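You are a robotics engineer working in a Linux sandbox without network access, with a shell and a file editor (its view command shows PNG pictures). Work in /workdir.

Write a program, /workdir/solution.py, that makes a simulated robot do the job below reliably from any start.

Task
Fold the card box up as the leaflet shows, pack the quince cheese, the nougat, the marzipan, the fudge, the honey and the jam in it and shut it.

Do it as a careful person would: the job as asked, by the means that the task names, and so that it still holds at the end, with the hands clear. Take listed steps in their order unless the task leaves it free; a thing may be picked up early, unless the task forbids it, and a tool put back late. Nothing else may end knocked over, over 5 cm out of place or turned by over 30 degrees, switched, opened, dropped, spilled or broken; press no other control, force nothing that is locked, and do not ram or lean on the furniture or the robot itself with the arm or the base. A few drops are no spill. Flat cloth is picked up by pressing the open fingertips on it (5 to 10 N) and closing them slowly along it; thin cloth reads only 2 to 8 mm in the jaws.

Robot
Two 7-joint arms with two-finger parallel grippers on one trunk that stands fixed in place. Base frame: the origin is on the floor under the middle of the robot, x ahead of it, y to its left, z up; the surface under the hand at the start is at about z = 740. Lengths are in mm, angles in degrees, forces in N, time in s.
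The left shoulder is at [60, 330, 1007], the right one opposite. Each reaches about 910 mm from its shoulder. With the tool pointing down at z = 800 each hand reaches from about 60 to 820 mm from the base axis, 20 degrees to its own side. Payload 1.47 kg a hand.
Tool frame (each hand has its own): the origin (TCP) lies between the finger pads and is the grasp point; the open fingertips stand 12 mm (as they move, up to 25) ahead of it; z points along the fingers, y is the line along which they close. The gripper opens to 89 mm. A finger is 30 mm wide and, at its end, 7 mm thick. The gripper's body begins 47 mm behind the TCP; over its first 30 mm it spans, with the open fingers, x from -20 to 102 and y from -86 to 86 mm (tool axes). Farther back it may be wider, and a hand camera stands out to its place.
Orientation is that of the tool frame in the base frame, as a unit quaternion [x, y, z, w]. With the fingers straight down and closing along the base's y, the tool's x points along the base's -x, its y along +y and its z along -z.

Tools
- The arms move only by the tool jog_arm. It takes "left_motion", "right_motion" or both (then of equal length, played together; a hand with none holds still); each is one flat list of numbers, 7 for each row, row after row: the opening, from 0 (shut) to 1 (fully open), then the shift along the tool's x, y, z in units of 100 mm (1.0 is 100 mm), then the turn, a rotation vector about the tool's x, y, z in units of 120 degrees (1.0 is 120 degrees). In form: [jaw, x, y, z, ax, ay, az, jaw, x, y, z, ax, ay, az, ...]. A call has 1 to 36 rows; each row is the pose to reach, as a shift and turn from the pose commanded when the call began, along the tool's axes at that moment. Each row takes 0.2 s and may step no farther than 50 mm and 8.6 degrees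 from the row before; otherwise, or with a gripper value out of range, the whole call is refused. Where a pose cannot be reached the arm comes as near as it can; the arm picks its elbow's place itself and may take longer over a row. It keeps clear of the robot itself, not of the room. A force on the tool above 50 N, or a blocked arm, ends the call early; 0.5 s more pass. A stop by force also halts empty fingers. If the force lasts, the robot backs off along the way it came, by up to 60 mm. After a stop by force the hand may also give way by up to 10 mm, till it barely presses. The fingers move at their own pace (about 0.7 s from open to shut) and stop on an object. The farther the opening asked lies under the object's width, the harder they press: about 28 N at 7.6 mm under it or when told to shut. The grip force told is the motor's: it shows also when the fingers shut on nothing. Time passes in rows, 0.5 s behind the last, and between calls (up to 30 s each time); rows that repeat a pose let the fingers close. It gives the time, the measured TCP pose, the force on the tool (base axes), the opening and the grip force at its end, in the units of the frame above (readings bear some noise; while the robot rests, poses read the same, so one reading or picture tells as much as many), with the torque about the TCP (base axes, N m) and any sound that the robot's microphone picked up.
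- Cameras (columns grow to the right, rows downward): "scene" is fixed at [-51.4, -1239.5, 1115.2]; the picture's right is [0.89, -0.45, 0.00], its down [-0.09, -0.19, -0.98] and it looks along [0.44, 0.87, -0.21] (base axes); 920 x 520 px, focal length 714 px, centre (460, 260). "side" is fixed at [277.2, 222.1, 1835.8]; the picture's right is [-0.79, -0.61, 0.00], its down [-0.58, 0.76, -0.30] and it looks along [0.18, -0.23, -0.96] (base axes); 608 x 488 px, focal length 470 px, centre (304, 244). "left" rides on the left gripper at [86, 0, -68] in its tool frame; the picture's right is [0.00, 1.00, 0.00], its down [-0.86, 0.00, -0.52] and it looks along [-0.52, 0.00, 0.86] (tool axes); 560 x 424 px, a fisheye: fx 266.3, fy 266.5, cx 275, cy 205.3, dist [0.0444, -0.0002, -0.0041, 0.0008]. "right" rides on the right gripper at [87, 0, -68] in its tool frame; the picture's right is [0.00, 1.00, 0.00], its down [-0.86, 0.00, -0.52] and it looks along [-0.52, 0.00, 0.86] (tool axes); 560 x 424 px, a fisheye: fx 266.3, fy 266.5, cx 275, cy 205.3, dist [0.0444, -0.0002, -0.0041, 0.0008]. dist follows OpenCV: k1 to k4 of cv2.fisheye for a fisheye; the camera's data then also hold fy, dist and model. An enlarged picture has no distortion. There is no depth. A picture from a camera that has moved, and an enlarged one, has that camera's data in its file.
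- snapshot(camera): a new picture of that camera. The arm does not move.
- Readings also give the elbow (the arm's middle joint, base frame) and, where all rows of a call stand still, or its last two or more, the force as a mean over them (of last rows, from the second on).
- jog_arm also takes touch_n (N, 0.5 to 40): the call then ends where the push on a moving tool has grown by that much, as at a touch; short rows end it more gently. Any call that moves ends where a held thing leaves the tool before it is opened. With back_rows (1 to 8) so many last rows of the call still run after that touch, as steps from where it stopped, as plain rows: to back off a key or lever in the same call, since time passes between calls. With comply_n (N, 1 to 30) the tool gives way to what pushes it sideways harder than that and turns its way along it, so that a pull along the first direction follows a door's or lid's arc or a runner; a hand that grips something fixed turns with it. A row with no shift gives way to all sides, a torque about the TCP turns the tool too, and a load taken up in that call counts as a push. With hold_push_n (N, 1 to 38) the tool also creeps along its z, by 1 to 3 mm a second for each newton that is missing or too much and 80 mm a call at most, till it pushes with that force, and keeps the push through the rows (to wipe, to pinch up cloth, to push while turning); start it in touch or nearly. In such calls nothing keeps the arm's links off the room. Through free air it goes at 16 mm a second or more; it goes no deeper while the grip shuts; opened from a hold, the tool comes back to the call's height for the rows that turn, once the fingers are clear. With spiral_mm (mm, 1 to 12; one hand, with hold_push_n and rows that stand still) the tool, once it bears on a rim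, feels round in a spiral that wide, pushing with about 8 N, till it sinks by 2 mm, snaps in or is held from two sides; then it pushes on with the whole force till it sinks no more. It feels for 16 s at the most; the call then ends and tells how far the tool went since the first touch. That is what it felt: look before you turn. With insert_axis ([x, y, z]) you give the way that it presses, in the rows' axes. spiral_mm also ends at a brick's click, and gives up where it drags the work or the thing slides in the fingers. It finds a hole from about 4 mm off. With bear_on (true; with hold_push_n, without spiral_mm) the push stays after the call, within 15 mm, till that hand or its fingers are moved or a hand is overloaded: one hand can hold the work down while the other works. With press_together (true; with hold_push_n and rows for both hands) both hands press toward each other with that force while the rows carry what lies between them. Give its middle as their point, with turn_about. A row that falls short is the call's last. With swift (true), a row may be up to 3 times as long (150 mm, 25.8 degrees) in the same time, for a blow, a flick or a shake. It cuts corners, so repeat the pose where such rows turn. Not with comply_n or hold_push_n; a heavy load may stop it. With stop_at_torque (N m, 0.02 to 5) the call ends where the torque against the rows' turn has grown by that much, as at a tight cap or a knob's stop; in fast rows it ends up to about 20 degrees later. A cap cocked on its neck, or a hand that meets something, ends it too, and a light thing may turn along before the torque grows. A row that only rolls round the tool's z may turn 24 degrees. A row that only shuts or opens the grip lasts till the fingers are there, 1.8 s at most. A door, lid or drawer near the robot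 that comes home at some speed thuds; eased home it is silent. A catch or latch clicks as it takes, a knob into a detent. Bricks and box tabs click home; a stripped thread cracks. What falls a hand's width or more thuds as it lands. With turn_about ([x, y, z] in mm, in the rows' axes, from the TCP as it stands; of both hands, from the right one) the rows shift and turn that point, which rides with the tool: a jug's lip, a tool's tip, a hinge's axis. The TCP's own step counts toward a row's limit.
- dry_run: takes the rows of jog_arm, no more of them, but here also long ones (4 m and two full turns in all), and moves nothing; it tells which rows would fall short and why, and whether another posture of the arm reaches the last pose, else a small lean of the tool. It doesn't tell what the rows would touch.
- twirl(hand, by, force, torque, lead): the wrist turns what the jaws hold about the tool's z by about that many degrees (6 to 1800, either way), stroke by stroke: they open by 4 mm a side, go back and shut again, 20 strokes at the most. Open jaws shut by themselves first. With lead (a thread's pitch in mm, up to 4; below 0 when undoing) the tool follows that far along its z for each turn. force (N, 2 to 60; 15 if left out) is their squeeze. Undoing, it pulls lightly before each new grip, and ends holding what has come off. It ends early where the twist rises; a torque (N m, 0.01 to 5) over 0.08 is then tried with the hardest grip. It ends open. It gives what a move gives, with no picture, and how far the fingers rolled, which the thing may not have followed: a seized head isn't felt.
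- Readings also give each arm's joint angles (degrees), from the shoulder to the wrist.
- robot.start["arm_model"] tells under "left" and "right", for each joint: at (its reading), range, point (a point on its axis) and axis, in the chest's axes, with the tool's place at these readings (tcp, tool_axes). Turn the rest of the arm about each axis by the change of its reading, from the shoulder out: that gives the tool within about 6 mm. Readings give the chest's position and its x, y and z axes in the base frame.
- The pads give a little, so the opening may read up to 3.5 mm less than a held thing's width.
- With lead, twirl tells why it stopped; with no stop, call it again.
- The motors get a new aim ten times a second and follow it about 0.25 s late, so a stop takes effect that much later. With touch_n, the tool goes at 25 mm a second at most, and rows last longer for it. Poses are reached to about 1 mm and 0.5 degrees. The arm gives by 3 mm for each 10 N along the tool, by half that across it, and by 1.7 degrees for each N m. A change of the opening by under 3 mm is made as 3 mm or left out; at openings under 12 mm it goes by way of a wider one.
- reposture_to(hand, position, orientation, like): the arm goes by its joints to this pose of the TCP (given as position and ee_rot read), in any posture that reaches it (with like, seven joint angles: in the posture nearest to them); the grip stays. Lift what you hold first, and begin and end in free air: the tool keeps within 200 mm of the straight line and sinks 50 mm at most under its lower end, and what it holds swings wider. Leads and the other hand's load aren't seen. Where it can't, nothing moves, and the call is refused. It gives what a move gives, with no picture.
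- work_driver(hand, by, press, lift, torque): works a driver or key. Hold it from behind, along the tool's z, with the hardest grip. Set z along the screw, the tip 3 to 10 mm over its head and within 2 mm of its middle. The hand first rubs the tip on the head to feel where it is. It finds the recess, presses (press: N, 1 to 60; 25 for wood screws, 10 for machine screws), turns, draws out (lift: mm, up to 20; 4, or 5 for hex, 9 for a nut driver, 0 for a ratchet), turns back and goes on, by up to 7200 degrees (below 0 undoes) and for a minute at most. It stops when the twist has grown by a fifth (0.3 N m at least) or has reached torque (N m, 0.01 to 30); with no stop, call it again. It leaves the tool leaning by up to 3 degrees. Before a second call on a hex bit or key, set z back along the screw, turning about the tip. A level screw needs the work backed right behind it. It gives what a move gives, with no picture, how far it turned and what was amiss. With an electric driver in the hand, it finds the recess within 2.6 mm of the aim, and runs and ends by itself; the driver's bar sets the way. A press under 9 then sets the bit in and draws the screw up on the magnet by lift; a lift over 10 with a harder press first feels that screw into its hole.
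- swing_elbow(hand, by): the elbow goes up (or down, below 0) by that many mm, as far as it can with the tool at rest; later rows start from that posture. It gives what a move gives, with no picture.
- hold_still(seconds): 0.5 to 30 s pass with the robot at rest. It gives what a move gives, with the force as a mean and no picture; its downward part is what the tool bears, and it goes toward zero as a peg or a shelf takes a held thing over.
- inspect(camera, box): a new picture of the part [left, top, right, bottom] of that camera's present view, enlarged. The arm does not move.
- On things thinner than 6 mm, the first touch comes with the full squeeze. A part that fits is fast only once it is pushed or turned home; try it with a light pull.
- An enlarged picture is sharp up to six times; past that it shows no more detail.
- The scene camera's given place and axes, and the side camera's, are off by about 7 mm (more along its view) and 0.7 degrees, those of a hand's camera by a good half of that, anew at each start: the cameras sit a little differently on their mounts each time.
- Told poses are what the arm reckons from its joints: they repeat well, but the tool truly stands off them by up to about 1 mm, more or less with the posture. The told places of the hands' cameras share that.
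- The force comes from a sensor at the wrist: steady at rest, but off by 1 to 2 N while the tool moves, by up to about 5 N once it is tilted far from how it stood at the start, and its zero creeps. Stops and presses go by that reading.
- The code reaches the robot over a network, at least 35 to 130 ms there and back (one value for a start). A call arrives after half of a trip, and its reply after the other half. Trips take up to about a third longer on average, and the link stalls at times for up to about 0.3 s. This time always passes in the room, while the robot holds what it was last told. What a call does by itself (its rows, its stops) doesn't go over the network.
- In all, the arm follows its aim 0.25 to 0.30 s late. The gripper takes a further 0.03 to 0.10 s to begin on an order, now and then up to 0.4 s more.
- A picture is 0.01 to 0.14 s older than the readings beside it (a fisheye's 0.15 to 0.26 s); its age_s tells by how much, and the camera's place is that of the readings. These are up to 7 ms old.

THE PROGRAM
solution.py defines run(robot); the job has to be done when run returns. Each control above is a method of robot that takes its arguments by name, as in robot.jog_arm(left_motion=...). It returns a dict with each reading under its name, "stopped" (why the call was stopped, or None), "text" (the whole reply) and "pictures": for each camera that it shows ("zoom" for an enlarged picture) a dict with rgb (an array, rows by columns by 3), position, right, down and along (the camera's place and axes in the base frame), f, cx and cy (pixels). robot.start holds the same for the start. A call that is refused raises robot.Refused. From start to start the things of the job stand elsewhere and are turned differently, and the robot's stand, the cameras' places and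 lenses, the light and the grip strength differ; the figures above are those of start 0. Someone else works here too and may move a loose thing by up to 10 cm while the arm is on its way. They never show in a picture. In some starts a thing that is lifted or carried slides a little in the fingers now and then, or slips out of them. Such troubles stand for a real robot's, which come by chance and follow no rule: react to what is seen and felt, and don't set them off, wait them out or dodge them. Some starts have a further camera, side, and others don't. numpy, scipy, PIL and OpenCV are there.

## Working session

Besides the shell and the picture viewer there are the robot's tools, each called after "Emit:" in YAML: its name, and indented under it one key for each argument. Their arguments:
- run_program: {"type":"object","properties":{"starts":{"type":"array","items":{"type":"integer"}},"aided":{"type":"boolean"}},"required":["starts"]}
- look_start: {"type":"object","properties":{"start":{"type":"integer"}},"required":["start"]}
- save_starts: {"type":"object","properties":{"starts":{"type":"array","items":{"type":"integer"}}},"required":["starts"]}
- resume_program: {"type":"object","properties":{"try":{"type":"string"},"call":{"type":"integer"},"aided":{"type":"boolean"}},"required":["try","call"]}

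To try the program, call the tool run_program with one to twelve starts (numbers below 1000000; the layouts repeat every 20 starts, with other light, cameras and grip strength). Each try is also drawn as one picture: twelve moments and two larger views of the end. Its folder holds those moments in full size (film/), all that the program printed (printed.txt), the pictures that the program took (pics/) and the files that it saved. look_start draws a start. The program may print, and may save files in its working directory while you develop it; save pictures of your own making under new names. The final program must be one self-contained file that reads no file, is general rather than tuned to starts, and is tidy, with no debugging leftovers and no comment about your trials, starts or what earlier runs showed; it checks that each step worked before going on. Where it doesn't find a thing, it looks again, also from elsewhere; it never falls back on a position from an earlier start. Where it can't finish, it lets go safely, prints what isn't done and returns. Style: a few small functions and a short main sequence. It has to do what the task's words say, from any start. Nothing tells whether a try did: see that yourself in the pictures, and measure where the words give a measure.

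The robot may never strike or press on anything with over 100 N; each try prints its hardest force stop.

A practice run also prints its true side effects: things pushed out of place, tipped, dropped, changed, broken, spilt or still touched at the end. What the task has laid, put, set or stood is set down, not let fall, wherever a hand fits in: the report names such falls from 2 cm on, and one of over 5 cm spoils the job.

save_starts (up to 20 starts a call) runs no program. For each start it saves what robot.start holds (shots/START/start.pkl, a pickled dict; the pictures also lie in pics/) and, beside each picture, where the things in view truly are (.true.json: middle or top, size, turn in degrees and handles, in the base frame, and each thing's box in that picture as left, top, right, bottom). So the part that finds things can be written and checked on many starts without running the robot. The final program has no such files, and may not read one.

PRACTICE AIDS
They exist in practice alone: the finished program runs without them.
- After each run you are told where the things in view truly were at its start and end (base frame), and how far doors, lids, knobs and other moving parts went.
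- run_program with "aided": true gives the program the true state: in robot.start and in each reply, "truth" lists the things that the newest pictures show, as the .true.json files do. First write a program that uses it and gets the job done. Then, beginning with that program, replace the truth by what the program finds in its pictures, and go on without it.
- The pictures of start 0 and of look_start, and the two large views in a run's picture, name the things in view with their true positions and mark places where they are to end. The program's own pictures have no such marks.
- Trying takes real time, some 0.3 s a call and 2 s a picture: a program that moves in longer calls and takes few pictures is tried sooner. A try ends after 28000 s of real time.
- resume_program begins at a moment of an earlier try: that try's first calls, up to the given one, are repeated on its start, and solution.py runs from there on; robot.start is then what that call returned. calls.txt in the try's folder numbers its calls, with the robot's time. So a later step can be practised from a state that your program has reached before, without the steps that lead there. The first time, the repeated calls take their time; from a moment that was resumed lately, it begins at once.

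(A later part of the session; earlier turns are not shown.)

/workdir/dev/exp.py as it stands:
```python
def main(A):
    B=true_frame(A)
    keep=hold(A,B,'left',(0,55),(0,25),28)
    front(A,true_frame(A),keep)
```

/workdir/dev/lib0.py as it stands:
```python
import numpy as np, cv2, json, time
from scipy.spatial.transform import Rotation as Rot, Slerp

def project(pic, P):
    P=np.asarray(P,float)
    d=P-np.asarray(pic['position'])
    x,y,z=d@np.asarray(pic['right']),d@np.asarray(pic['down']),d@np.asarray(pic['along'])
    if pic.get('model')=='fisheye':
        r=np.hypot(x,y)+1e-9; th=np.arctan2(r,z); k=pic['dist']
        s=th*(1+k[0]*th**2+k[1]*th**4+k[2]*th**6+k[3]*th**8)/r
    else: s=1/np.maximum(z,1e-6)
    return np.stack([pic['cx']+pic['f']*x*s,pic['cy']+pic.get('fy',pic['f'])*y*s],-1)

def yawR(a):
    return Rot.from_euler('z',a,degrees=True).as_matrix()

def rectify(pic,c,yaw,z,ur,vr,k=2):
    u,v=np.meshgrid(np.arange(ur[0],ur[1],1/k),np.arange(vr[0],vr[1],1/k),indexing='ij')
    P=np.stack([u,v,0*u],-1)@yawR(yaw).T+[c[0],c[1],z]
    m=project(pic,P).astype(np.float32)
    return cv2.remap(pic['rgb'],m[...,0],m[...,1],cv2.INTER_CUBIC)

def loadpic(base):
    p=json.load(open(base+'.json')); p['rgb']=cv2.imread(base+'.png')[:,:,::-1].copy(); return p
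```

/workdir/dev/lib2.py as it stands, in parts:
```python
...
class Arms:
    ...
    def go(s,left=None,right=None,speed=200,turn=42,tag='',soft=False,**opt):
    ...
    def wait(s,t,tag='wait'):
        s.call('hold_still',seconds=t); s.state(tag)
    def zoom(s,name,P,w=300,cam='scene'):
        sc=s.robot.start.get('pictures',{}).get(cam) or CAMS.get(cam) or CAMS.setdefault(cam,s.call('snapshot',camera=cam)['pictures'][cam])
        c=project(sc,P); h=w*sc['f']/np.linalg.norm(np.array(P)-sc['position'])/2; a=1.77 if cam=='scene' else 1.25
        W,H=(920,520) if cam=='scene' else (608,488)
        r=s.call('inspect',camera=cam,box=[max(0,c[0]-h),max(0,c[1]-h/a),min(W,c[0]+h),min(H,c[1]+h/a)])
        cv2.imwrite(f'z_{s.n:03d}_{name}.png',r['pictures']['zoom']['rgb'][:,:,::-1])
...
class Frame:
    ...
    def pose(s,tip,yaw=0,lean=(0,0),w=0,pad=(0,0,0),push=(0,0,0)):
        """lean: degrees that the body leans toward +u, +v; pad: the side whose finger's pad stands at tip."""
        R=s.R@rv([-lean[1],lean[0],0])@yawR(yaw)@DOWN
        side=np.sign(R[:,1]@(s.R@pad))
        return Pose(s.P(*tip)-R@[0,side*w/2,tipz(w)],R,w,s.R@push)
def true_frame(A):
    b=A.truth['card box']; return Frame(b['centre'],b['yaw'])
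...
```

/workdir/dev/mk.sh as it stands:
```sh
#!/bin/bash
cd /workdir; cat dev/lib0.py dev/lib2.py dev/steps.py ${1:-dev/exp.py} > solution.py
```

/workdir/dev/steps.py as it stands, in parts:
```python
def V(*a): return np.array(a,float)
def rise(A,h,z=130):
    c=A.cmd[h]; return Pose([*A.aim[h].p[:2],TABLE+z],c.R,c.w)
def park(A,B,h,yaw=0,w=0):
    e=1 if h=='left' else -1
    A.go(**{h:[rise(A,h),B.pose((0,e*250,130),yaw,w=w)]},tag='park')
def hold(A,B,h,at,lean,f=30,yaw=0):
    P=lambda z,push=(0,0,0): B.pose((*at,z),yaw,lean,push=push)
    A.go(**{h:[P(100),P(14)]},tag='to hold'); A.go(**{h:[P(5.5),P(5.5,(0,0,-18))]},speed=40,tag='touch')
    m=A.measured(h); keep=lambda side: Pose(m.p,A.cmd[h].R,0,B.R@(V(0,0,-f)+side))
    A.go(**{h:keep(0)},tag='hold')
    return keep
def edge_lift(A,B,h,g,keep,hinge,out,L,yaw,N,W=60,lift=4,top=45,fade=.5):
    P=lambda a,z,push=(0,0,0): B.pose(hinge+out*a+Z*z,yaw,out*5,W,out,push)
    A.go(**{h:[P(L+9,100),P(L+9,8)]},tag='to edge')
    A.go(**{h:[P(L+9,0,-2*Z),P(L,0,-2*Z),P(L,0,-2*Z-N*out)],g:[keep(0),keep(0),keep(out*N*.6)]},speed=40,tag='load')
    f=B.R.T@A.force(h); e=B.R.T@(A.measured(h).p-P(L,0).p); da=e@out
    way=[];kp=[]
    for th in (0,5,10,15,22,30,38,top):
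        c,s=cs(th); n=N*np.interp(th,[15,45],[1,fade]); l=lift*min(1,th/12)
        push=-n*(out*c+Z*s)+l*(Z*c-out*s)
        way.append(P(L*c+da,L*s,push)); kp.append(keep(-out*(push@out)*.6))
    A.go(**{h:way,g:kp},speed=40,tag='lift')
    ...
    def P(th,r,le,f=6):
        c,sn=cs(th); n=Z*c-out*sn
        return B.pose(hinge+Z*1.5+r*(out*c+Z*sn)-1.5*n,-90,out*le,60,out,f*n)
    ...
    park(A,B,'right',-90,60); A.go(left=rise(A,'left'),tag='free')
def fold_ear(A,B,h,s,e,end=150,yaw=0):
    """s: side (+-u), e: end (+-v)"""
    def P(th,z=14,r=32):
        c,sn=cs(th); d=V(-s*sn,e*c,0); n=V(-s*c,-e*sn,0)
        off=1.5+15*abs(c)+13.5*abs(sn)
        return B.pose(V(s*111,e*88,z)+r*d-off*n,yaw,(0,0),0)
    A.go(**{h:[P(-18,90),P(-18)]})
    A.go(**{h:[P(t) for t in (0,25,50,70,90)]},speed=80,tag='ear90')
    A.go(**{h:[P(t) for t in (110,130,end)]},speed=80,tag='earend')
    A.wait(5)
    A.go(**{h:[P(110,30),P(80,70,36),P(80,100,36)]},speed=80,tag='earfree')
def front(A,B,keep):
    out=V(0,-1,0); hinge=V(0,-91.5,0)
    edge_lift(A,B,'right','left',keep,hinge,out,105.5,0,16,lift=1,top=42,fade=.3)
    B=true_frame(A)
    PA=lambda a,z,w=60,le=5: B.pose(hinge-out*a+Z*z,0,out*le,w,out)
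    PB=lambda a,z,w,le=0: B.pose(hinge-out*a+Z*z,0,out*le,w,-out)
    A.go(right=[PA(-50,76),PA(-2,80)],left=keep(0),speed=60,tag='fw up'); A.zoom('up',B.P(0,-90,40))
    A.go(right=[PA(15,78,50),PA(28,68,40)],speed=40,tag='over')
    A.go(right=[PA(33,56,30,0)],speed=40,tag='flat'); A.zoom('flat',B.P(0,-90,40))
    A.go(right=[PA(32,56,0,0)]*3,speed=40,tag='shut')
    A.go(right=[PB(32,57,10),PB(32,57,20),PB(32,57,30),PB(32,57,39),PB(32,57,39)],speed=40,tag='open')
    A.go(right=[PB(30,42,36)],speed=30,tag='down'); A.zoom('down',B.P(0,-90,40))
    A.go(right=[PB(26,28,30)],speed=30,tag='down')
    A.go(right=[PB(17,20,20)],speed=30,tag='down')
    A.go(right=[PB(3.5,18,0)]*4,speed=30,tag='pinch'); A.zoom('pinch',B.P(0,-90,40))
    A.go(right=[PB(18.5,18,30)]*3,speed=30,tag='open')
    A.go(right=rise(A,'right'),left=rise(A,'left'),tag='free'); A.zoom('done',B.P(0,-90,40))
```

```bash
cd /workdir && sed -i "s/105.5,0,16,lift=1/105.5,0,16,W=86,lift=1/; s/PA(-50,76),PA(-2,80)/PA(-50,76,70),PA(-2,80)/" dev/steps.py && dev/mk.sh && python3 dev/fake.py
```

```text
flat: clearance 29 L.link R.link
time 26.0
```

Emit:
resume_program:
  try: "020_start11"
  call: 54
  aided: true

```text
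start 11: the program ran to its end; ended at 144 s after 23 calls; force stops 0; side effects: sweets box inner is still touched; picture: runs/022_start11/film.png
truly, at the start (base frame, mm): card box middle [422.0, 18.0, 741.0], turned -1.0 degrees; quince cheese middle [314.0, 449.0, 750.0], turned 50.0 degrees; card box inside top [422.0, 19.0, 743.0], turned -1.0 degrees; nougat middle [455.0, 439.0, 749.0], turned 58.0 degrees; marzipan middle [617.0, 451.0, 749.0], turned -80.0 degrees; fudge middle [296.0, -303.0, 750.0], turned 82.0 degrees; honey middle [452.0, -295.0, 751.0], turned 9.0 degrees; jam middle [675.0, -236.0, 751.0], turned -145.0 degrees; card box inner wall middle [419.0, -157.0, 741.0], turned to -0.0 degrees (shut 90.0, open 0.0); card box wall top middle [420.0, -129.0, 741.0], turned to -0.0 degrees (shut 90.0, open 0.0); card box front wall middle [420.0, -100.0, 741.0], turned to -0.0 degrees (shut 90.0, open 0.0); card box lid middle [426.0, 247.0, 741.0], turned to 0.0 degrees (shut 90.0, open 0.0); card box back wall middle [424.0, 135.0, 741.0], turned to -0.0 degrees (shut 90.0, open 0.0); card box right front ear middle [552.0, -102.0, 741.0], turned to -0.0 degrees (shut 90.0, open 0.0); card box left lid wing middle [304.0, 252.0, 741.0], turned to 0.0 degrees (shut 90.0, open 0.0); card box right lid wing middle [548.0, 248.0, 741.0], turned to 0.0 degrees (shut 90.0, open 0.0)
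truly, at the end (base frame, mm): card box middle [418.0, 40.0, 781.0], turned 0.0 degrees; quince cheese middle [314.0, 449.0, 750.0], turned 50.0 degrees; card box inside top [418.0, 42.0, 782.0], turned 0.0 degrees; nougat middle [455.0, 439.0, 749.0], turned 58.0 degrees; marzipan middle [617.0, 451.0, 749.0], turned -80.0 degrees; fudge middle [296.0, -303.0, 750.0], turned 82.0 degrees; honey middle [452.0, -295.0, 751.0], turned 9.0 degrees; jam middle [675.0, -236.0, 751.0], turned -145.0 degrees; card box inner wall middle [419.0, -67.0, 870.0], turned to 0.5 degrees (shut 90.0, open 0.0); card box wall top middle [419.0, -75.0, 843.0], turned to 47.9 degrees (shut 90.0, open 0.0); card box front wall middle [419.0, -64.0, 818.0], turned to 50.7 degrees (shut 90.0, open 0.0); card box right front ear middle [501.0, -45.0, 826.0], turned to 86.0 degrees (shut 90.0, open 0.0); card box left front ear middle [335.0, -45.0, 826.0], turned to 84.6 degrees (shut 90.0, open 0.0); card box back wall middle [418.0, 156.0, 764.0], turned to 2.0 degrees (shut 90.0, open 0.0); card box left side middle [307.0, 44.0, 806.0], turned to 78.3 degrees (shut 90.0, open 0.0); card box right side middle [530.0, 44.0, 806.0], turned to 79.2 degrees (shut 90.0, open 0.0)
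truly, parts that move: card box inner wall turns from 90 (shut) to 0 (open) degrees: -0 at the start, -0.8 to 11.1 on the way, 0.5 at the end; card box wall top turns from 90 (shut) to 0 (open) degrees: -0 at the start, -1.2 to 98.8 on the way, 47.9 at the end; card box front wall turns from 90 (shut) to 0 (open) degrees: -0 at the start, -0 to 103.5 on the way, 50.7 at the end; card box lid turns from 90 (shut) to 0 (open) degrees: 0 at the start, 0 to 0 on the way, 0 at the end; card box back wall turns from 90 (shut) to 0 (open) degrees: -0 at the start, -0 to 2 on the way, 2 at the end; card box right front ear turns from 90 (shut) to 0 (open) degrees: -0 at the start, -0 to 147.4 on the way, 86 at the end; card box left lid wing turns from 90 (shut) to 0 (open) degrees: 0 at the start, 0 to 0 on the way, 0 at the end; card box right lid wing turns from 90 (shut) to 0 (open) degrees: 0 at the start, 0 to 0 on the way, 0 at the end
```

```bash
cd /workdir && dev/rep
```

```text
#2 t117 touch | (419,18)y0 fw=4 Lfe=84 Ls=73 Rbe=-1 Rfe=85 Rs=74 | L:e(-1,-1,-2)F(0,-1,12)w0 R:w30 
#3 t118 hold | (419,18)y0 fw=4 Lfe=84 Ls=73 Rbe=-1 Rfe=85 Rs=74 | L:F(-2,4,28)w0 R:w30 
#4 t119 to edge | (419,18)y0 fw=4 iw=-1 Lfe=84 Rbe=-1 Rfe=85 wt=-1 | L:F(-1,2,27)w0 R:w86 
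#5 t121 load | (419,18)y0 fw=4 iw=-1 Lfe=84 Rbe=-1 Rfe=85 wt=-1 | L:F(-2,12,27)w0 R:e(0,2,-1)F(1,-13,2)w89 
#6 t125 lift | (419,18)y0 fw=34 iw=9 Lfe=84 Rbe=-1 Rfe=85 wt=10 | L:F(-2,6,28)w0 R:e(-0,1,-1)F(-0,-4,2)w87 
#7 t127 fw up | (419,18)y0 fw=85 iw=5 Lfe=88 Rbe=-1 Rfe=88 wt=7 | L:F(-2,1,28)w0 R:F(-0,-2,-0)w60 
#10 t128 over | (419,18)y0 fw=103 iw=11 Lfe=140 Rbe=-1 Rfe=147 wt=16 | L:F(-1,2,27)w0 R:e(2,1,5)F(-2,-3,9)w41 
#11 t130 flat | (419,18)y0 fw=104 iw=11 Lfe=140 Rbe=-1 Rfe=145 wt=46 | L:F(-1,1,26)w0 R:e(2,2,5)F(-3,0,11)w31 
#13 t131 shut | (419,18)y0 fw=87 iw=8 Lfe=114 Rbe=-1 Rfe=113 wt=61 | L:F(-1,1,27)w0 R:e(2,5,11)F(-5,2,17)w23 
#14 t133 open | (419,18)y0 fw=73 iw=8 Lfe=90 Rbe=-1 Rfe=90 wt=64 | L:F(-2,2,27)w0 R:e(2,2,2)F(-1,-0,4)w41 
#15 t134 down | (419,18)y0 fw=73 iw=7 Lfe=97 Rbe=-1 Rfe=96 wt=74 | L:F(-1,1,26)w0 R:e(2,3,9)F(-6,-2,18)w46 
#17 t136 down | (419,18)y0 fw=58 iw=10 Lfe=94 Rbe=-1 Rfe=93 wt=90 | L:F(-1,1,27)w0 R:e(2,2,4)F(0,0,7)w37 
#18 t138 down | (419,18)y0 fw=49 iw=9 Lfe=89 Rbe=-1 Rfe=89 wt=96 | L:F(-1,1,27)w0 R:e(2,3,4)F(-0,2,6)w32 
#19 t140 pinch | (419,18)y0 fw=45 iw=9 Lfe=88 Rbe=-1 Rfe=88 wt=99 | L:F(-1,1,27)w0 R:e(2,3,5)F(-0,2,7)w32 
#21 t143 open | (419,18)y0 fw=51 iw=6 Lfe=87 Rbe=-1 Rfe=86 wt=95 | L:F(-1,1,27)w0 R:e(1,-1,1)F(-0,-0,5)w37 
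#22 t144 free | (418,40)y0 TILT9 bw=2 fw=51 Lfe=85 Ls=78 Rfe=86 Rs=79 wt=48 | L:w0 R:w36 
/workdir/runs/022_start11 5
```

View /workdir/tmp/m.png

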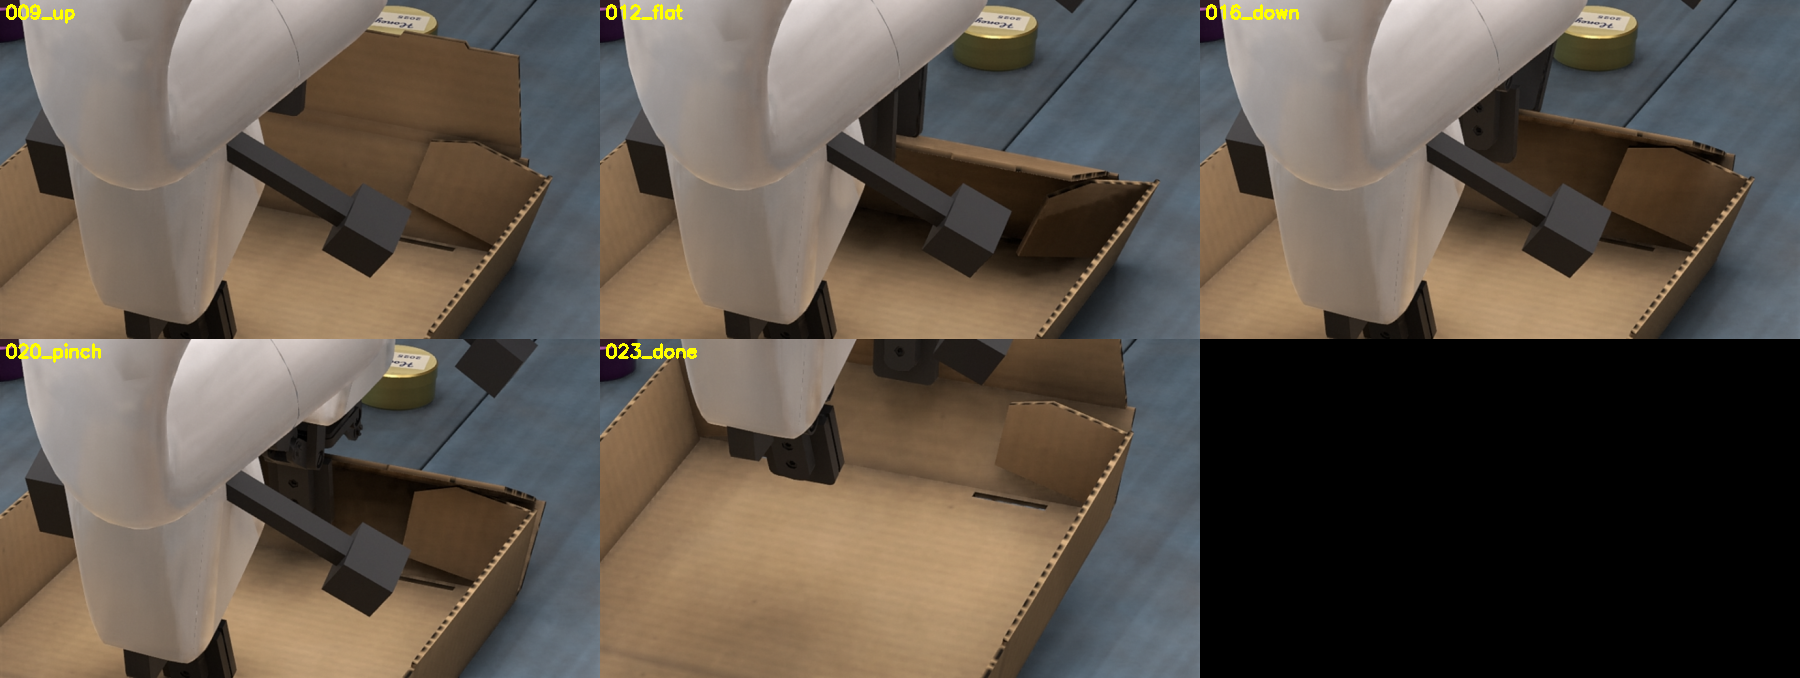

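```bash
cd /workdir && python3 - <<'EOF'
s=open('/workdir/dev/steps.py').read()
s=s[:s.index('def front(')]
s=s.replace("for th in (0,5,10,15,22,30,38,top):","for th in np.linspace(0,top,8):").replace("np.interp(th,[15,45],[1,fade])","np.interp(th,[top/3,top],[1,fade])")
s+='''def front(A,B,keep):
    out=V(0,-1,0); hinge=V(0,-91.5,0)
    edge_lift(A,B,'right','left',keep,hinge,out,105.5,0,15,W=86,lift=1,top=26,fade=.7)
    B=true_frame(A)
    PA=lambda a,z,w=60,le=5,push=(0,0): B.pose(hinge-out*a+Z*z,0,out*le,w,out,(0,*push))
    PB=lambda a,z,w,le=0: B.pose(hinge-out*a+Z*z,0,out*le,w,-out)
    A.go(right=[PA(-94,45,86,-12,(10,-4))],left=keep(V(0,-5,0)),speed=40,tag='lean')
    A.go(right=[PA(-78,45,86,-12,(5,-2))],speed=40,tag='knee')
    A.go(right=[PA(-55,58,80),PA(-30,72,70)],left=keep(0),speed=60,tag='rise')
    A.go(right=[PA(0,80,60)],speed=60,tag='fw up'); A.zoom('up',B.P(0,-90,40))
    A.go(right=[PA(22,74,45)],speed=40,tag='over')
    A.go(right=[PA(27,56,30,0)],speed=40,tag='flat'); A.zoom('flat',B.P(0,-90,40))
    A.go(right=[PA(27,54,0,0)]*3,speed=40,tag='shut')
    A.go(right=[PB(27,56,w) for w in (10,20,30,40,48,48)],speed=40,tag='open')
    A.go(right=[PB(27,40,44)],speed=30,tag='down'); A.zoom('down',B.P(0,-90,40))
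    A.go(right=[PB(24,28,32)],speed=30,tag='down')
    A.go(right=[PB(17,20,20)],speed=30,tag='down')
    A.go(right=[PB(3.5,18,0)]*4,speed=30,tag='pinch'); A.zoom('pinch',B.P(0,-90,40))
    A.go(right=[PB(18.5,18,30)]*3,speed=30,tag='open')
    A.go(right=rise(A,'right'),tag='free'); A.go(left=rise(A,'left'),tag='free'); A.zoom('done',B.P(0,-90,40))
'''
open('/workdir/dev/steps.py','w').write(s)
EOF
dev/mk.sh && python3 dev/fake.py
```

```text
flat: clearance 32 L.link R.link
time 28.999999999999993
```

Emit:
resume_program:
  try: "020_start11"
  call: 54
  aided: true

```text
start 11: the program ran to its end; ended at 144 s after 26 calls; force stops 1, the hardest at 50 N; side effects: sweets box is still touched; picture: runs/023_start11/film.png
truly, at the start (base frame, mm): card box middle [422.0, 18.0, 741.0], turned -1.0 degrees; quince cheese middle [314.0, 449.0, 750.0], turned 50.0 degrees; card box inside top [422.0, 19.0, 743.0], turned -1.0 degrees; nougat middle [455.0, 439.0, 749.0], turned 58.0 degrees; marzipan middle [617.0, 451.0, 749.0], turned -80.0 degrees; fudge middle [296.0, -303.0, 750.0], turned 82.0 degrees; honey middle [452.0, -295.0, 751.0], turned 9.0 degrees; jam middle [675.0, -236.0, 751.0], turned -145.0 degrees; card box inner wall middle [419.0, -157.0, 741.0], turned to -0.0 degrees (shut 90.0, open 0.0); card box wall top middle [420.0, -129.0, 741.0], turned to -0.0 degrees (shut 90.0, open 0.0); card box front wall middle [420.0, -100.0, 741.0], turned to -0.0 degrees (shut 90.0, open 0.0); card box lid middle [426.0, 247.0, 741.0], turned to 0.0 degrees (shut 90.0, open 0.0); card box back wall middle [424.0, 135.0, 741.0], turned to -0.0 degrees (shut 90.0, open 0.0); card box right front ear middle [552.0,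 -102.0, 741.0], turned to -0.0 degrees (shut 90.0, open 0.0); card box left lid wing middle [304.0, 252.0, 741.0], turned to 0.0 degrees (shut 90.0, open 0.0); card box right lid wing middle [548.0, 248.0, 741.0], turned to 0.0 degrees (shut 90.0, open 0.0)
truly, at the end (base frame, mm): card box middle [418.0, 19.0, 741.0], turned 0.0 degrees; quince cheese middle [314.0, 449.0, 750.0], turned 50.0 degrees; card box inside top [418.0, 21.0, 743.0], turned 0.0 degrees; nougat middle [455.0, 439.0, 749.0], turned 58.0 degrees; marzipan middle [617.0, 451.0, 749.0], turned -80.0 degrees; fudge middle [296.0, -303.0, 750.0], turned 82.0 degrees; honey middle [452.0, -295.0, 751.0], turned 9.0 degrees; jam middle [675.0, -236.0, 751.0], turned -145.0 degrees; card box inner wall middle [417.0, -111.0, 808.0], turned to 5.9 degrees (shut 90.0, open 0.0); card box back wall middle [419.0, 136.0, 742.0], turned to 0.1 degrees (shut 90.0, open 0.0); card box wall top middle [417.0, -110.0, 780.0], turned to 39.0 degrees (shut 90.0, open 0.0); card box front wall middle [417.0, -91.0, 759.0], turned to 43.3 degrees (shut 90.0, open 0.0); card box right front ear middle [500.0, -72.0, 772.0], turned to 85.0 degrees (shut 90.0, open 0.0); card box left front ear middle [334.0, -71.0, 773.0], turned to 84.5 degrees (shut 90.0, open 0.0); card box left back ear middle [307.0, 137.0, 766.0], turned to 0.0 degrees (shut 90.0, open 0.0); card box right back ear middle [531.0, 135.0, 766.0], turned to -1.3 degrees (shut 90.0, open 0.0)
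truly, parts that move: card box inner wall turns from 90 (shut) to 0 (open) degrees: -0 at the start, -0.8 to 24.3 on the way, 5.9 at the end; card box wall top turns from 90 (shut) to 0 (open) degrees: -0 at the start, -1.2 to 90 on the way, 39 at the end; card box front wall turns from 90 (shut) to 0 (open) degrees: -0 at the start, -0 to 90 on the way, 43.3 at the end; card box lid turns from 90 (shut) to 0 (open) degrees: 0 at the start, 0 to 0 on the way, 0 at the end; card box back wall turns from 90 (shut) to 0 (open) degrees: -0 at the start, -0 to 0.1 on the way, 0.1 at the end; card box right front ear turns from 90 (shut) to 0 (open) degrees: -0 at the start, -0 to 113.2 on the way, 85 at the end; card box left lid wing turns from 90 (shut) to 0 (open) degrees: 0 at the start, 0 to 0 on the way, 0 at the end; card box right lid wing turns from 90 (shut) to 0 (open) degrees: 0 at the start, 0 to 0 on the way, 0 at the end
```

```bash
cd /workdir && dev/rep
```

```text
#2 t117 touch | (419,18)y0 fw=4 Lfe=84 Ls=73 Rbe=-1 Rfe=85 Rs=74 | L:e(-1,-1,-2)F(0,-1,12)w0 R:w30 
#3 t118 hold | (419,18)y0 fw=4 Lfe=84 Ls=73 Rbe=-1 Rfe=85 Rs=74 | L:F(-2,4,28)w0 R:w30 
#4 t119 to edge | (419,18)y0 fw=4 iw=-1 Lfe=84 Rbe=-1 Rfe=85 wt=-1 | L:F(-1,2,27)w0 R:w86 
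#5 t121 load | (419,18)y0 fw=4 iw=-1 Lfe=84 Rbe=-1 Rfe=85 wt=-1 | L:F(-2,12,28)w0 R:e(0,2,-1)F(1,-12,2)w88 
#6 t123 lift | (419,18)y0 fw=19 iw=9 Lfe=84 Rbe=-1 Rfe=85 wt=10 | L:F(-2,8,26)w0 R:e(0,2,-0)F(1,-7,2)w87 
#7 t124 lean | (419,18)y0 fw=18 iw=9 Lfe=84 Rbe=-1 Rfe=85 wt=10 | L:F(-1,8,26)w0 R:e(0,1,-1)F(2,-8,3)w87 
#8 t126 knee | (419,18)y0 fw=3 iw=24 Lfe=84 Rbe=-1 Rfe=85 wt=36 | L:F(-2,8,27)w0 R:F(-1,-7,5)w88 
#9 t127 rise | (419,18)y0 fw=33 iw=20 Lfe=84 Rbe=-1 Rfe=85 wt=53 | L:F(-2,1,27)w0 R:e(1,-2,-1)F(0,-3,0)w71 
#10 t129 fw up | (419,18)y0 fw=58 iw=18 Lfe=84 Rbe=-1 Rfe=85 wt=53 | L:F(-1,2,27)w0 R:F(1,-2,1)w60 
#13 t130 over | (419,18)y0 fw=73 iw=19 Lfe=87 Rbe=-1 Rfe=86 wt=57 | L:F(-1,1,27)w0 R:F(-1,-1,4)w46 
#14 t132 flat | (419,18)y0 fw=90 iw=20 Lfe=114 Rbe=-1 Rfe=113 wt=57 | L:F(-1,2,27)w0 R:e(1,1,2)F(-1,-0,4)w32 
#16 t133 shut | (419,18)y0 fw=78 iw=19 Lfe=97 Rbe=-1 Rfe=96 wt=64 | L:F(-1,1,27)w0 R:e(1,4,9)F(-4,1,16)w26 
#17 t135 open | (419,18)y0 fw=50 iw=19 Lfe=84 Rbe=-1 Rfe=84 wt=70 | L:F(-1,1,27)w0 R:F(-1,-0,3)w50 
#18 t136 down | (419,18)y0 fw=56 iw=19 Lfe=85 Rbe=-1 Rfe=84 wt=80 | L:F(-1,1,27)w0 R:e(1,1,2)F(0,-0,4)w47 
#20 t137 down | (419,18)y0 fw=57 iw=20 Lfe=90 Rbe=-1 Rfe=88 wt=81 | L:F(-1,1,27)w0 R:e(2,3,5)F(-2,1,10)w37 
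#21 t138 down | (419,18)y0 fw=48 iw=20 Lfe=88 Rbe=-1 Rfe=87 wt=87 | L:F(-1,1,27)w0 R:e(2,2,4)F(-0,0,6)w30 
#22 t140 pinch | (419,18)y0 fw=44 iw=20 Lfe=88 Rbe=-1 Rfe=87 wt=90 | L:F(-1,1,27)w0 R:e(2,3,5)F(-2,1,9)w30 
#24 t142 open | (419,18)y0 fw=47 iw=17 Lfe=89 Rbe=-1 Rfe=88 wt=89 | L:F(-1,1,27)w0 R:F(-0,-1,4)w36 
#25 t144 free | (418,19)y0 fw=43 iw=6 Lfe=84 Rbe=-1 Rfe=85 wt=39 | L:F(-2,1,5)w0 R:e(1,-0,-22)w31 stopped in row 3 (left hand): the force on the tool passed i
ABORT free
/workdir/runs/023_start11 5
```

```bash
cd /workdir && python3 - <<'EOF'
s=open('/workdir/dev/steps.py').read()
a=s.index("    A.go(right=[PA(-55,58,80)"); b=s.index("    A.go(right=[PB(24,28,32)]")
s=s[:a]+'''    A.go(right=[PA(-55,58,86)],left=keep(0),speed=60,tag='rise')
    A.go(right=[PA(-90,50,86),PA(-112,70,86),PA(-112,75,0),PA(-112,75,0),PA(-112,75,0),PA(-112,35,0)],speed=100,tag='shut')
    A.go(right=[PB(-60,50,0),PB(-35,68,0),PB(-8,77,0)],speed=80,tag='fw up')
    A.go(right=[PB(14,72,0),PB(22,59,0)],speed=60,tag='flat'); A.zoom('flat',B.P(0,-90,40))
    A.go(right=[PB(23,59,w) for w in (10,20,30,40,48,48)],speed=40,tag='open')
    A.go(right=[PB(25,46,46)],speed=30,tag='down')
    A.go(right=[PB(27,38,38)],speed=30,tag='down'); A.zoom('down',B.P(0,-90,40))
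'''+s[b:]
s=s.replace("PB(24,28,32)","PB(24,28,28)")
open('/workdir/dev/steps.py','w').write(s)
EOF
dev/mk.sh && python3 dev/fake.py
```

```text
time 30.999999999999993
```

Emit:
resume_program:
  try: "020_start11"
  call: 54
  aided: true

```text
start 11: the program ran to its end; ended at 146 s after 26 calls; force stops 0; side effects: none; picture: runs/024_start11/film.png
truly, at the start (base frame, mm): card box middle [422.0, 18.0, 741.0], turned -1.0 degrees; quince cheese middle [314.0, 449.0, 750.0], turned 50.0 degrees; card box inside top [422.0, 19.0, 743.0], turned -1.0 degrees; nougat middle [455.0, 439.0, 749.0], turned 58.0 degrees; marzipan middle [617.0, 451.0, 749.0], turned -80.0 degrees; fudge middle [296.0, -303.0, 750.0], turned 82.0 degrees; honey middle [452.0, -295.0, 751.0], turned 9.0 degrees; jam middle [675.0, -236.0, 751.0], turned -145.0 degrees; card box inner wall middle [419.0, -157.0, 741.0], turned to -0.0 degrees (shut 90.0, open 0.0); card box wall top middle [420.0, -129.0, 741.0], turned to -0.0 degrees (shut 90.0, open 0.0); card box front wall middle [420.0, -100.0, 741.0], turned to -0.0 degrees (shut 90.0, open 0.0); card box lid middle [426.0, 247.0, 741.0], turned to 0.0 degrees (shut 90.0, open 0.0); card box back wall middle [424.0, 135.0, 741.0], turned to -0.0 degrees (shut 90.0, open 0.0); card box right front ear middle [552.0, -102.0, 741.0], turned to -0.0 degrees (shut 90.0, open 0.0); card box left lid wing middle [304.0, 252.0, 741.0], turned to 0.0 degrees (shut 90.0, open 0.0); card box right lid wing middle [548.0, 248.0, 741.0], turned to 0.0 degrees (shut 90.0, open 0.0)
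truly, at the end (base frame, mm): card box middle [417.0, 19.0, 742.0], turned 0.0 degrees; quince cheese middle [314.0, 449.0, 750.0], turned 50.0 degrees; card box inside top [417.0, 21.0, 743.0], turned 0.0 degrees; nougat middle [455.0, 439.0, 749.0], turned 58.0 degrees; marzipan middle [617.0, 451.0, 749.0], turned -80.0 degrees; fudge middle [296.0, -303.0, 750.0], turned 82.0 degrees; honey middle [452.0, -295.0, 751.0], turned 9.0 degrees; jam middle [675.0, -236.0, 751.0], turned -145.0 degrees; card box right front ear middle [502.0, -72.0, 774.0], turned to 84.9 degrees (shut 90.0, open 0.0); card box front wall middle [417.0, -98.0, 743.0], turned to 4.2 degrees (shut 90.0, open 0.0); card box left front ear middle [331.0, -72.0, 774.0], turned to 84.5 degrees (shut 90.0, open 0.0); card box inner wall middle [416.0, -149.0, 764.0], turned to 7.1 degrees (shut 90.0, open 0.0); card box wall top middle [417.0, -127.0, 747.0], turned to 27.4 degrees (shut 90.0, open 0.0); card box back wall middle [418.0, 136.0, 742.0], turned to 0.0 degrees (shut 90.0, open 0.0); card box left back ear middle [304.0, 136.0, 766.0], turned to 0.0 degrees (shut 90.0, open 0.0); card box right back ear middle [532.0, 135.0, 766.0], turned to -1.3 degrees (shut 90.0, open 0.0)
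truly, parts that move: card box inner wall turns from 90 (shut) to 0 (open) degrees: -0 at the start, -0.8 to 24.3 on the way, 7.1 at the end; card box wall top turns from 90 (shut) to 0 (open) degrees: -0 at the start, -1.2 to 46 on the way, 27.4 at the end; card box front wall turns from 90 (shut) to 0 (open) degrees: -0 at the start, -0 to 19.3 on the way, 4.2 at the end; card box lid turns from 90 (shut) to 0 (open) degrees: 0 at the start, 0 to 0 on the way, 0 at the end; card box back wall turns from 90 (shut) to 0 (open) degrees: -0 at the start, -0 to -0 on the way, 0 at the end; card box right front ear turns from 90 (shut) to 0 (open) degrees: -0 at the start, -0 to 84.9 on the way, 84.9 at the end; card box left lid wing turns from 90 (shut) to 0 (open) degrees: 0 at the start, 0 to 0 on the way, 0 at the end; card box right lid wing turns from 90 (shut) to 0 (open) degrees: 0 at the start, 0 to 0 on the way, 0 at the end
```

```bash
cd /workdir && dev/rep | tail -n +5
```

```text
#6 t123 lift | (419,18)y0 fw=19 iw=9 Lfe=84 Rbe=-1 Rfe=85 wt=10 | L:F(-2,8,26)w0 R:e(0,2,-0)F(1,-7,2)w87 
#7 t124 lean | (419,18)y0 fw=18 iw=9 Lfe=84 Rbe=-1 Rfe=85 wt=10 | L:F(-1,8,26)w0 R:e(0,1,-1)F(2,-8,3)w87 
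#8 t126 knee | (419,18)y0 fw=3 iw=24 Lfe=84 Rbe=-1 Rfe=85 wt=36 | L:F(-2,8,27)w0 R:F(-1,-7,5)w88 
#9 t127 rise | (419,18)y0 fw=17 iw=20 Lfe=84 Rbe=-1 Rfe=85 wt=46 | L:F(-1,2,27)w0 R:F(0,-3,1)w87 
#10 t130 shut | (419,18)y0 fw=6 iw=9 Ls=73 Rbe=-1 Rs=74 wt=21 | L:F(-2,1,27)w0 R:w0 
#11 t132 fw up | (419,18)y0 fw=4 iw=7 Lfe=84 Rbe=-1 Rfe=85 wt=27 | L:F(-1,2,27)w0 R:w0 
#12 t134 flat | (419,18)y0 fw=4 iw=7 Lfe=84 Rbe=-1 Rfe=85 wt=27 | L:F(-1,2,27)w0 R:w0 
#15 t136 open | (419,18)y0 fw=4 iw=7 Lfe=84 Rbe=-1 Rfe=85 wt=27 | L:F(-1,2,27)w0 R:w48 
#16 t137 down | (419,18)y0 fw=4 iw=7 Lfe=84 Rbe=-1 Rfe=85 wt=27 | L:F(-1,1,27)w0 R:w45 
#17 t138 down | (419,18)y0 fw=4 iw=7 Lfe=84 Rbe=-1 Rfe=85 wt=27 | L:F(-1,2,28)w0 R:w38 
#19 t139 down | (419,18)y0 fw=4 iw=7 Lfe=84 Rbe=-1 Rfe=85 wt=27 | L:F(-2,1,27)w0 R:w28 
#20 t140 down | (419,18)y0 fw=4 iw=7 Lfe=84 Rbe=-1 Rfe=85 wt=27 | L:F(-1,1,27)w0 R:w20 
#21 t141 pinch | (419,18)y0 fw=4 iw=7 Lfe=84 Rbe=-1 Rfe=85 wt=27 | L:F(-1,1,27)w0 R:w0 
#23 t143 open | (419,18)y0 fw=4 iw=7 Lfe=84 Rbe=-1 Rfe=85 wt=27 | L:F(-1,1,27)w0 R:w30 
#24 t144 free | (419,18)y0 fw=4 iw=7 Lfe=84 Ls=73 Rbe=-1 Rfe=85 | L:F(-1,2,27)w0 R:w30 
#25 t146 free | (417,19)y0 fw=4 iw=7 Lfe=84 Rbe=-1 Rfe=85 wt=27 | L:w0 R:w30 
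/workdir/runs/024_start11 4
```

```bash
cd /workdir && python3 - <<'EOF'
s=open('/workdir/dev/steps.py').read()
a=s.index("    A.go(right=[PA(-55,58,86)"); b=s.index("    A.go(right=[PB(14,72,0)")
s=s[:a]+'''    A.go(right=[PA(-55,58,80),PA(-30,70,70),PA(0,76,60)],left=keep(0),speed=60,tag='rise')
    A.go(right=[PA(-60,60,70),PA(-75,105,70),PA(-75,105,0),PA(-75,105,0),PA(-75,105,0),PA(-80,40,0)],speed=120,tag='shut')
    A.go(right=[PB(-40,48,0),PB(-25,68,0),PB(-6,76,0)],speed=80,tag='fw up')
'''+s[b:]
open('/workdir/dev/steps.py','w').write(s)
EOF
dev/mk.sh && python3 dev/fake.py
```

```text
time 32.199999999999996
```

Emit:
resume_program:
  try: "020_start11"
  call: 54
  aided: true

```text
start 11: the program ran to its end; ended at 141 s after 20 calls; force stops 1, the hardest at 55 N; side effects: sweets box is still touched; sweets box roll is still touched; sweets box inner is still touched; picture: runs/025_start11/film.png
truly, at the start (base frame, mm): card box middle [422.0, 18.0, 741.0], turned -1.0 degrees; quince cheese middle [314.0, 449.0, 750.0], turned 50.0 degrees; card box inside top [422.0, 19.0, 743.0], turned -1.0 degrees; nougat middle [455.0, 439.0, 749.0], turned 58.0 degrees; marzipan middle [617.0, 451.0, 749.0], turned -80.0 degrees; fudge middle [296.0, -303.0, 750.0], turned 82.0 degrees; honey middle [452.0, -295.0, 751.0], turned 9.0 degrees; jam middle [675.0, -236.0, 751.0], turned -145.0 degrees; card box inner wall middle [419.0, -157.0, 741.0], turned to -0.0 degrees (shut 90.0, open 0.0); card box wall top middle [420.0, -129.0, 741.0], turned to -0.0 degrees (shut 90.0, open 0.0); card box front wall middle [420.0, -100.0, 741.0], turned to -0.0 degrees (shut 90.0, open 0.0); card box lid middle [426.0, 247.0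, 741.0], turned to 0.0 degrees (shut 90.0, open 0.0); card box back wall middle [424.0, 135.0, 741.0], turned to -0.0 degrees (shut 90.0, open 0.0); card box right front ear middle [552.0, -102.0, 741.0], turned to -0.0 degrees (shut 90.0, open 0.0); card box left lid wing middle [304.0, 252.0, 741.0], turned to 0.0 degrees (shut 90.0, open 0.0); card box right lid wing middle [548.0, 248.0, 741.0], turned to 0.0 degrees (shut 90.0, open 0.0)
truly, at the end (base frame, mm): card box middle [420.0, 19.0, 741.0], turned 0.0 degrees; quince cheese middle [314.0, 449.0, 750.0], turned 50.0 degrees; card box inside top [420.0, 21.0, 743.0], turned 0.0 degrees; nougat middle [455.0, 439.0, 749.0], turned 58.0 degrees; marzipan middle [617.0, 451.0, 749.0], turned -80.0 degrees; fudge middle [296.0, -303.0, 750.0], turned 82.0 degrees; honey middle [452.0, -295.0, 751.0], turned 9.0 degrees; jam middle [675.0, -236.0, 751.0], turned -145.0 degrees; card box inner wall middle [419.0, -54.0, 793.0], turned to 19.3 degrees (shut 90.0, open 0.0); card box wall top middle [419.0, -82.0, 792.0], turned to 84.7 degrees (shut 90.0, open 0.0); card box front wall middle [419.0, -79.0, 766.0], turned to 75.6 degrees (shut 90.0, open 0.0); card box back wall middle [420.0, 136.0, 741.0], turned to 0.0 degrees (shut 90.0, open 0.0); card box right front ear middle [499.0, -61.0, 768.0], turned to 107.1 degrees (shut 90.0, open 0.0); card box left front ear middle [340.0, -59.0, 768.0], turned to 109.3 degrees (shut 90.0, open 0.0); card box left back ear middle [313.0, 136.0, 767.0], turned to 0.0 degrees (shut 90.0, open 0.0); card box right back ear middle [528.0, 135.0, 767.0], turned to -1.3 degrees (shut 90.0, open 0.0)
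truly, parts that move: card box inner wall turns from 90 (shut) to 0 (open) degrees: -0 at the start, -0.8 to 26.7 on the way, 19.3 at the end; card box wall top turns from 90 (shut) to 0 (open) degrees: -0 at the start, -1.2 to 84.7 on the way, 84.7 at the end; card box front wall turns from 90 (shut) to 0 (open) degrees: -0 at the start, -0.1 to 75.6 on the way, 75.6 at the end; card box lid turns from 90 (shut) to 0 (open) degrees: 0 at the start, 0 to 0 on the way, 0 at the end; card box back wall turns from 90 (shut) to 0 (open) degrees: -0 at the start, -0 to -0 on the way, 0 at the end; card box right front ear turns from 90 (shut) to 0 (open) degrees: -0 at the start, -0 to 116.8 on the way, 107.1 at the end; card box left lid wing turns from 90 (shut) to 0 (open) degrees: 0 at the start, 0 to 0 on the way, 0 at the end; card box right lid wing turns from 90 (shut) to 0 (open) degrees: 0 at the start, 0 to 0 on the way, 0 at the end
```

```bash
cd /workdir && dev/rep | tail -n +7
```

```text
#8 t126 knee | (419,18)y0 fw=4 iw=25 Lfe=84 Rbe=-1 Rfe=85 wt=34 | L:F(-1,8,26)w0 R:F(0,-7,5)w88 
#9 t128 rise | (419,18)y0 fw=54 iw=19 Lfe=84 Rbe=-1 Rfe=85 wt=60 | L:F(-2,4,28)w0 R:F(-1,-2,2)w60 
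#10 t131 shut | (419,18)y0 iw=16 Lfe=84 Rbe=-1 Rfe=85 wt=42 | L:F(-2,3,27)w0 R:e(1,-5,6)F(-6,-12,17)w0 
#11 t133 fw up | (419,18)y0 fw=45 iw=22 Lfe=84 Rbe=-1 Rfe=85 wt=70 | L:F(-2,3,28)w0 R:F(-0,-2,0)w0 
#12 t135 flat | (419,18)y0 fw=68 iw=23 Lfe=106 Rbe=-1 Rfe=105 wt=73 | L:F(-2,3,28)w0 R:e(1,4,7)F(-4,1,12)w0 
#15 t137 open | (419,18)y0 fw=69 iw=24 Lfe=108 Rbe=-1 Rfe=107 wt=76 | L:F(-2,3,28)w0 R:e(1,3,4)F(-2,1,7)w48 
#16 t138 down | (419,18)y0 fw=71 iw=26 Lfe=118 Rbe=-1 Rfe=115 wt=84 | L:F(-2,3,28)w0 R:e(1,4,6)F(-2,2,9)w46 
#17 t139 down | (419,18)y0 fw=72 iw=27 Lfe=119 Rbe=-1 Rfe=117 wt=84 | L:F(-2,3,27)w0 R:e(1,1,14)F(-9,-8,28)w42 
#19 t140 down | (420,19)y0 fw=76 iw=19 Lfe=109 Rbe=-1 Rfe=107 wt=85 | L:F(-3,2,6)w0 R:e(3,2,27)F(-2,-0,7)w28 stopped in row 2 (right hand): the force on the tool passed 
ABORT down
/workdir/runs/025_start11 3
```

View /workdir/tmp/m.png

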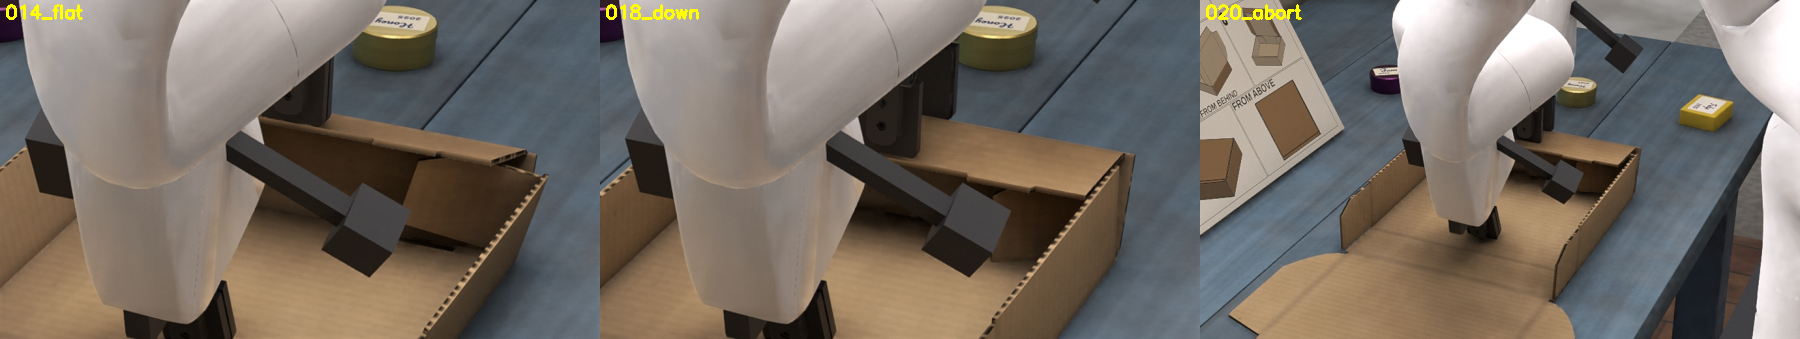

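```bash
cd /workdir && cat runs/014*/res.txt | cut -c1-150; echo; cat runs/015*/res.txt | cut -c1-150;  grep -h "Ls=1[3-6]" runs/01[45]*/log.txt | cut -c1-170 | head -20
```

```text
85 0 79.8 (-4.3,0.7,1.6) (-4.3,0.7,1.6) -> 40.2 (0.0,0.1,0.0) 
85 10 81.0 (-3.9,-0.5,0.5) (-3.5,-0.9,0.4) -> 46.7 (-0.3,-0.1,-0.4) 
85 0 81.3 (-3.3,-0.7,-1.1) (-3.3,-0.7,-1.1) -> 46.7 (-0.1,-0.2,-0.1) 
100 0 97.9 (-5.1,-0.8,2.2) (-5.1,-0.8,2.2) -> 50.1 (-0.1,0.0,-0.2) 
120 0 121.4 (-5.4,-0.4,1.6) (-5.4,-0.4,1.6) -> 60.4 (-0.3,-0.1,-0.2) 
140 0 138.5 (-11.7,-2.4,7.3) (-11.7,-2.4,7.3) -> 70.3 (0.0,-0.1,-0.2) 
155 0 145.0 (-21.3,-7.2,20.6) (-21.3,-7.2,20.6) -> 76.8 (-0.2,-0.1,-0.2) 
170 0 151.8 (-24.7,-10.0,29.1) (-24.7,-10.0,29.1) -> 84.1 (-0.2,-0.2,0.1) 
180 0 161.0 (-21.7,-7.4,23.0) (-21.7,-7.4,23.0) -> 88.5 (-0.2,-0.3,-0.2) 
180 10 161.0 (-22.2,-9.1,23.0) (-21.1,-8.6,22.5) -> 96.2 (-0.2,-0.4,-0.3) 
96.2
96.2
96.2

120 0 119.5 (-5.4,-0.2,1.9) (-5.4,-0.2,1.9) -> 59.2 (-0.1,0.1,0.1) 
120 3 120.5 (-4.7,0.4,2.0) (-4.5,0.3,2.1) -> 68.7 (-0.1,0.0,0.1) 
120 7 121.2 (-4.4,0.2,2.0) (-4.2,0.6,2.0) -> 71.9 (-0.2,-0.1,-0.2) 
120 20 122.0 (-4.0,0.0,1.9) (-4.0,-0.5,2.0) -> 72.4 (0.0,-0.3,0.1) 
120 30 120.9 (-4.2,0.7,1.5) (-4.2,0.2,1.8) -> 72.4 (-0.1,-0.3,0.1) 
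120 30 121.0 (-3.8,-0.2,2.2) (-3.8,-0.3,2.2) -> 72.4 (-0.3,-0.1,0.0) 
130 0 133.4 (-4.2,0.9,2.6) (-4.2,0.9,2.6) -> 74.4 (-0.1,0.0,0.2) 
130 10 132.7 (-4.1,0.2,2.4) (-4.0,0.2,2.2) -> 79.0 (0.0,-0.4,-0.1) 
79.0
78.9
#15 t91  | (612,35,741)y3 Lfe=-6 Ls=138 Rbe=1 | L:F(5.4,3.0,23.6)w0 R:e(-4.2,0.4,2.5)F(-11.7,-2.4,7.3)w0 
#17 t95  | (612,35,741)y3 Lfe=-20 Ls=145 Rbe=1 | L:F(6.2,2.7,22.9)w0 R:e(-6.6,0.5,8.3)F(-21.3,-7.2,20.6)w0 
#19 t100  | (613,36,741)y4 Lfe=-42 Ls=152 Rbe=1 | L:F(7.5,2.9,22.3)w0 R:e(-7.1,1.1,13.2)F(-24.7,-10.0,29.1)w0 
#23 t105  | (613,35,741)y4 Lbe=-78 Lfe=-78 Ls=161 Rbe=1 | L:F(7.3,3.0,22.5)w0 R:e(-6.2,0.6,9.2)F(-21.7,-7.4,23.0)w0 
#26 t109  | (613,35,741)y4 Lbe=-78 Lfe=-78 Ls=161 Rbe=1 | L:F(7.2,3.0,22.6)w0 R:e(-6.1,0.0,9.2)F(-22.2,-9.1,23.0)w0 
#27 t120  | (614,36,741)y4 Lbe=-79 Lfe=-79 Ls=161 Rbe=1 | L:e(1.0,0.9,-0.1)F(7.8,3.1,22.4)w0 R:e(-5.0,0.1,9.1)F(-21.1,-8.6,22.5)w0 
#21 t174  | (612,33,741)y4 Ls=133 Rbe=1 | L:e(-1.4,-1.2,0.0)F(3.2,2.3,24.5)w0 R:e(-1.0,0.6,0.6)F(-4.2,0.9,2.6)w0 
#23 t177  | (611,33,741)y4 Ls=133 Rbe=1 | L:e(-1.5,-1.3,0.0)F(3.0,2.0,24.7)w0 R:e(-1.6,0.8,0.7)F(-4.1,0.2,2.4)w0 
#24 t188  | (611,33,741)y4 Ls=133 Rbe=1 | L:e(-1.5,-1.5,-0.1)F(3.2,1.9,24.5)w0 R:e(-1.3,0.4,0.5)F(-4.0,0.2,2.2)w0 
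```

```bash
cd /workdir && python3 - <<'EOF'
s=open('/workdir/dev/steps.py').read()
s=s.replace("PA(-75,105,0),PA(-75,105,0),PA(-75,105,0),PA(-80,40,0)]","PA(-90,105,0),PA(-105,105,0),PA(-115,105,0),PA(-115,42,0)]")
s=s.replace("[PB(14,72,0),PB(22,59,0)]","[PB(16,74,0),PB(27,60,0)]").replace("PB(23,59,w)","PB(28,59,w)").replace("(10,20,30,40,48,48)","(10,20,30,40,52,52)").replace("PB(25,46,46)","PB(30,46,46)").replace("PB(27,38,38)","PB(29,38,36)")
s=s.replace("""    A.go(**{h:[P(t) for t in (110,130,end)]},speed=80,tag='earend')
    A.wait(5)
    A.go(**{h:[P(110,30),P(80,70,36),P(80,100,36)]},speed=80,tag='earfree')""","""    A.go(**{h:[P(t) for t in np.linspace(90,end,3)[1:]]},speed=80,tag='earend')
    if wait: A.wait(wait)
    A.go(**{h:[P(end-25,35),P(end-50,75,36),P(end-50,100,36)]},speed=80,tag='earfree')""").replace("end=150,yaw=0","end=150,yaw=0,wait=0")
open('/workdir/dev/steps.py','w').write(s)
EOF
cat > dev/exp.py <<'EOF'
def main(A):
    B=true_frame(A)
    park(A,B,'right',-20)
    keep=hold(A,B,'left',(0,55),(0,25),28)
    for s in (1,-1): fold_ear(A,B,'right',s,-1,115)
    front(A,true_frame(A),keep)
EOF
dev/mk.sh && python3 dev/fake.py
```

```text
time 49.0
```

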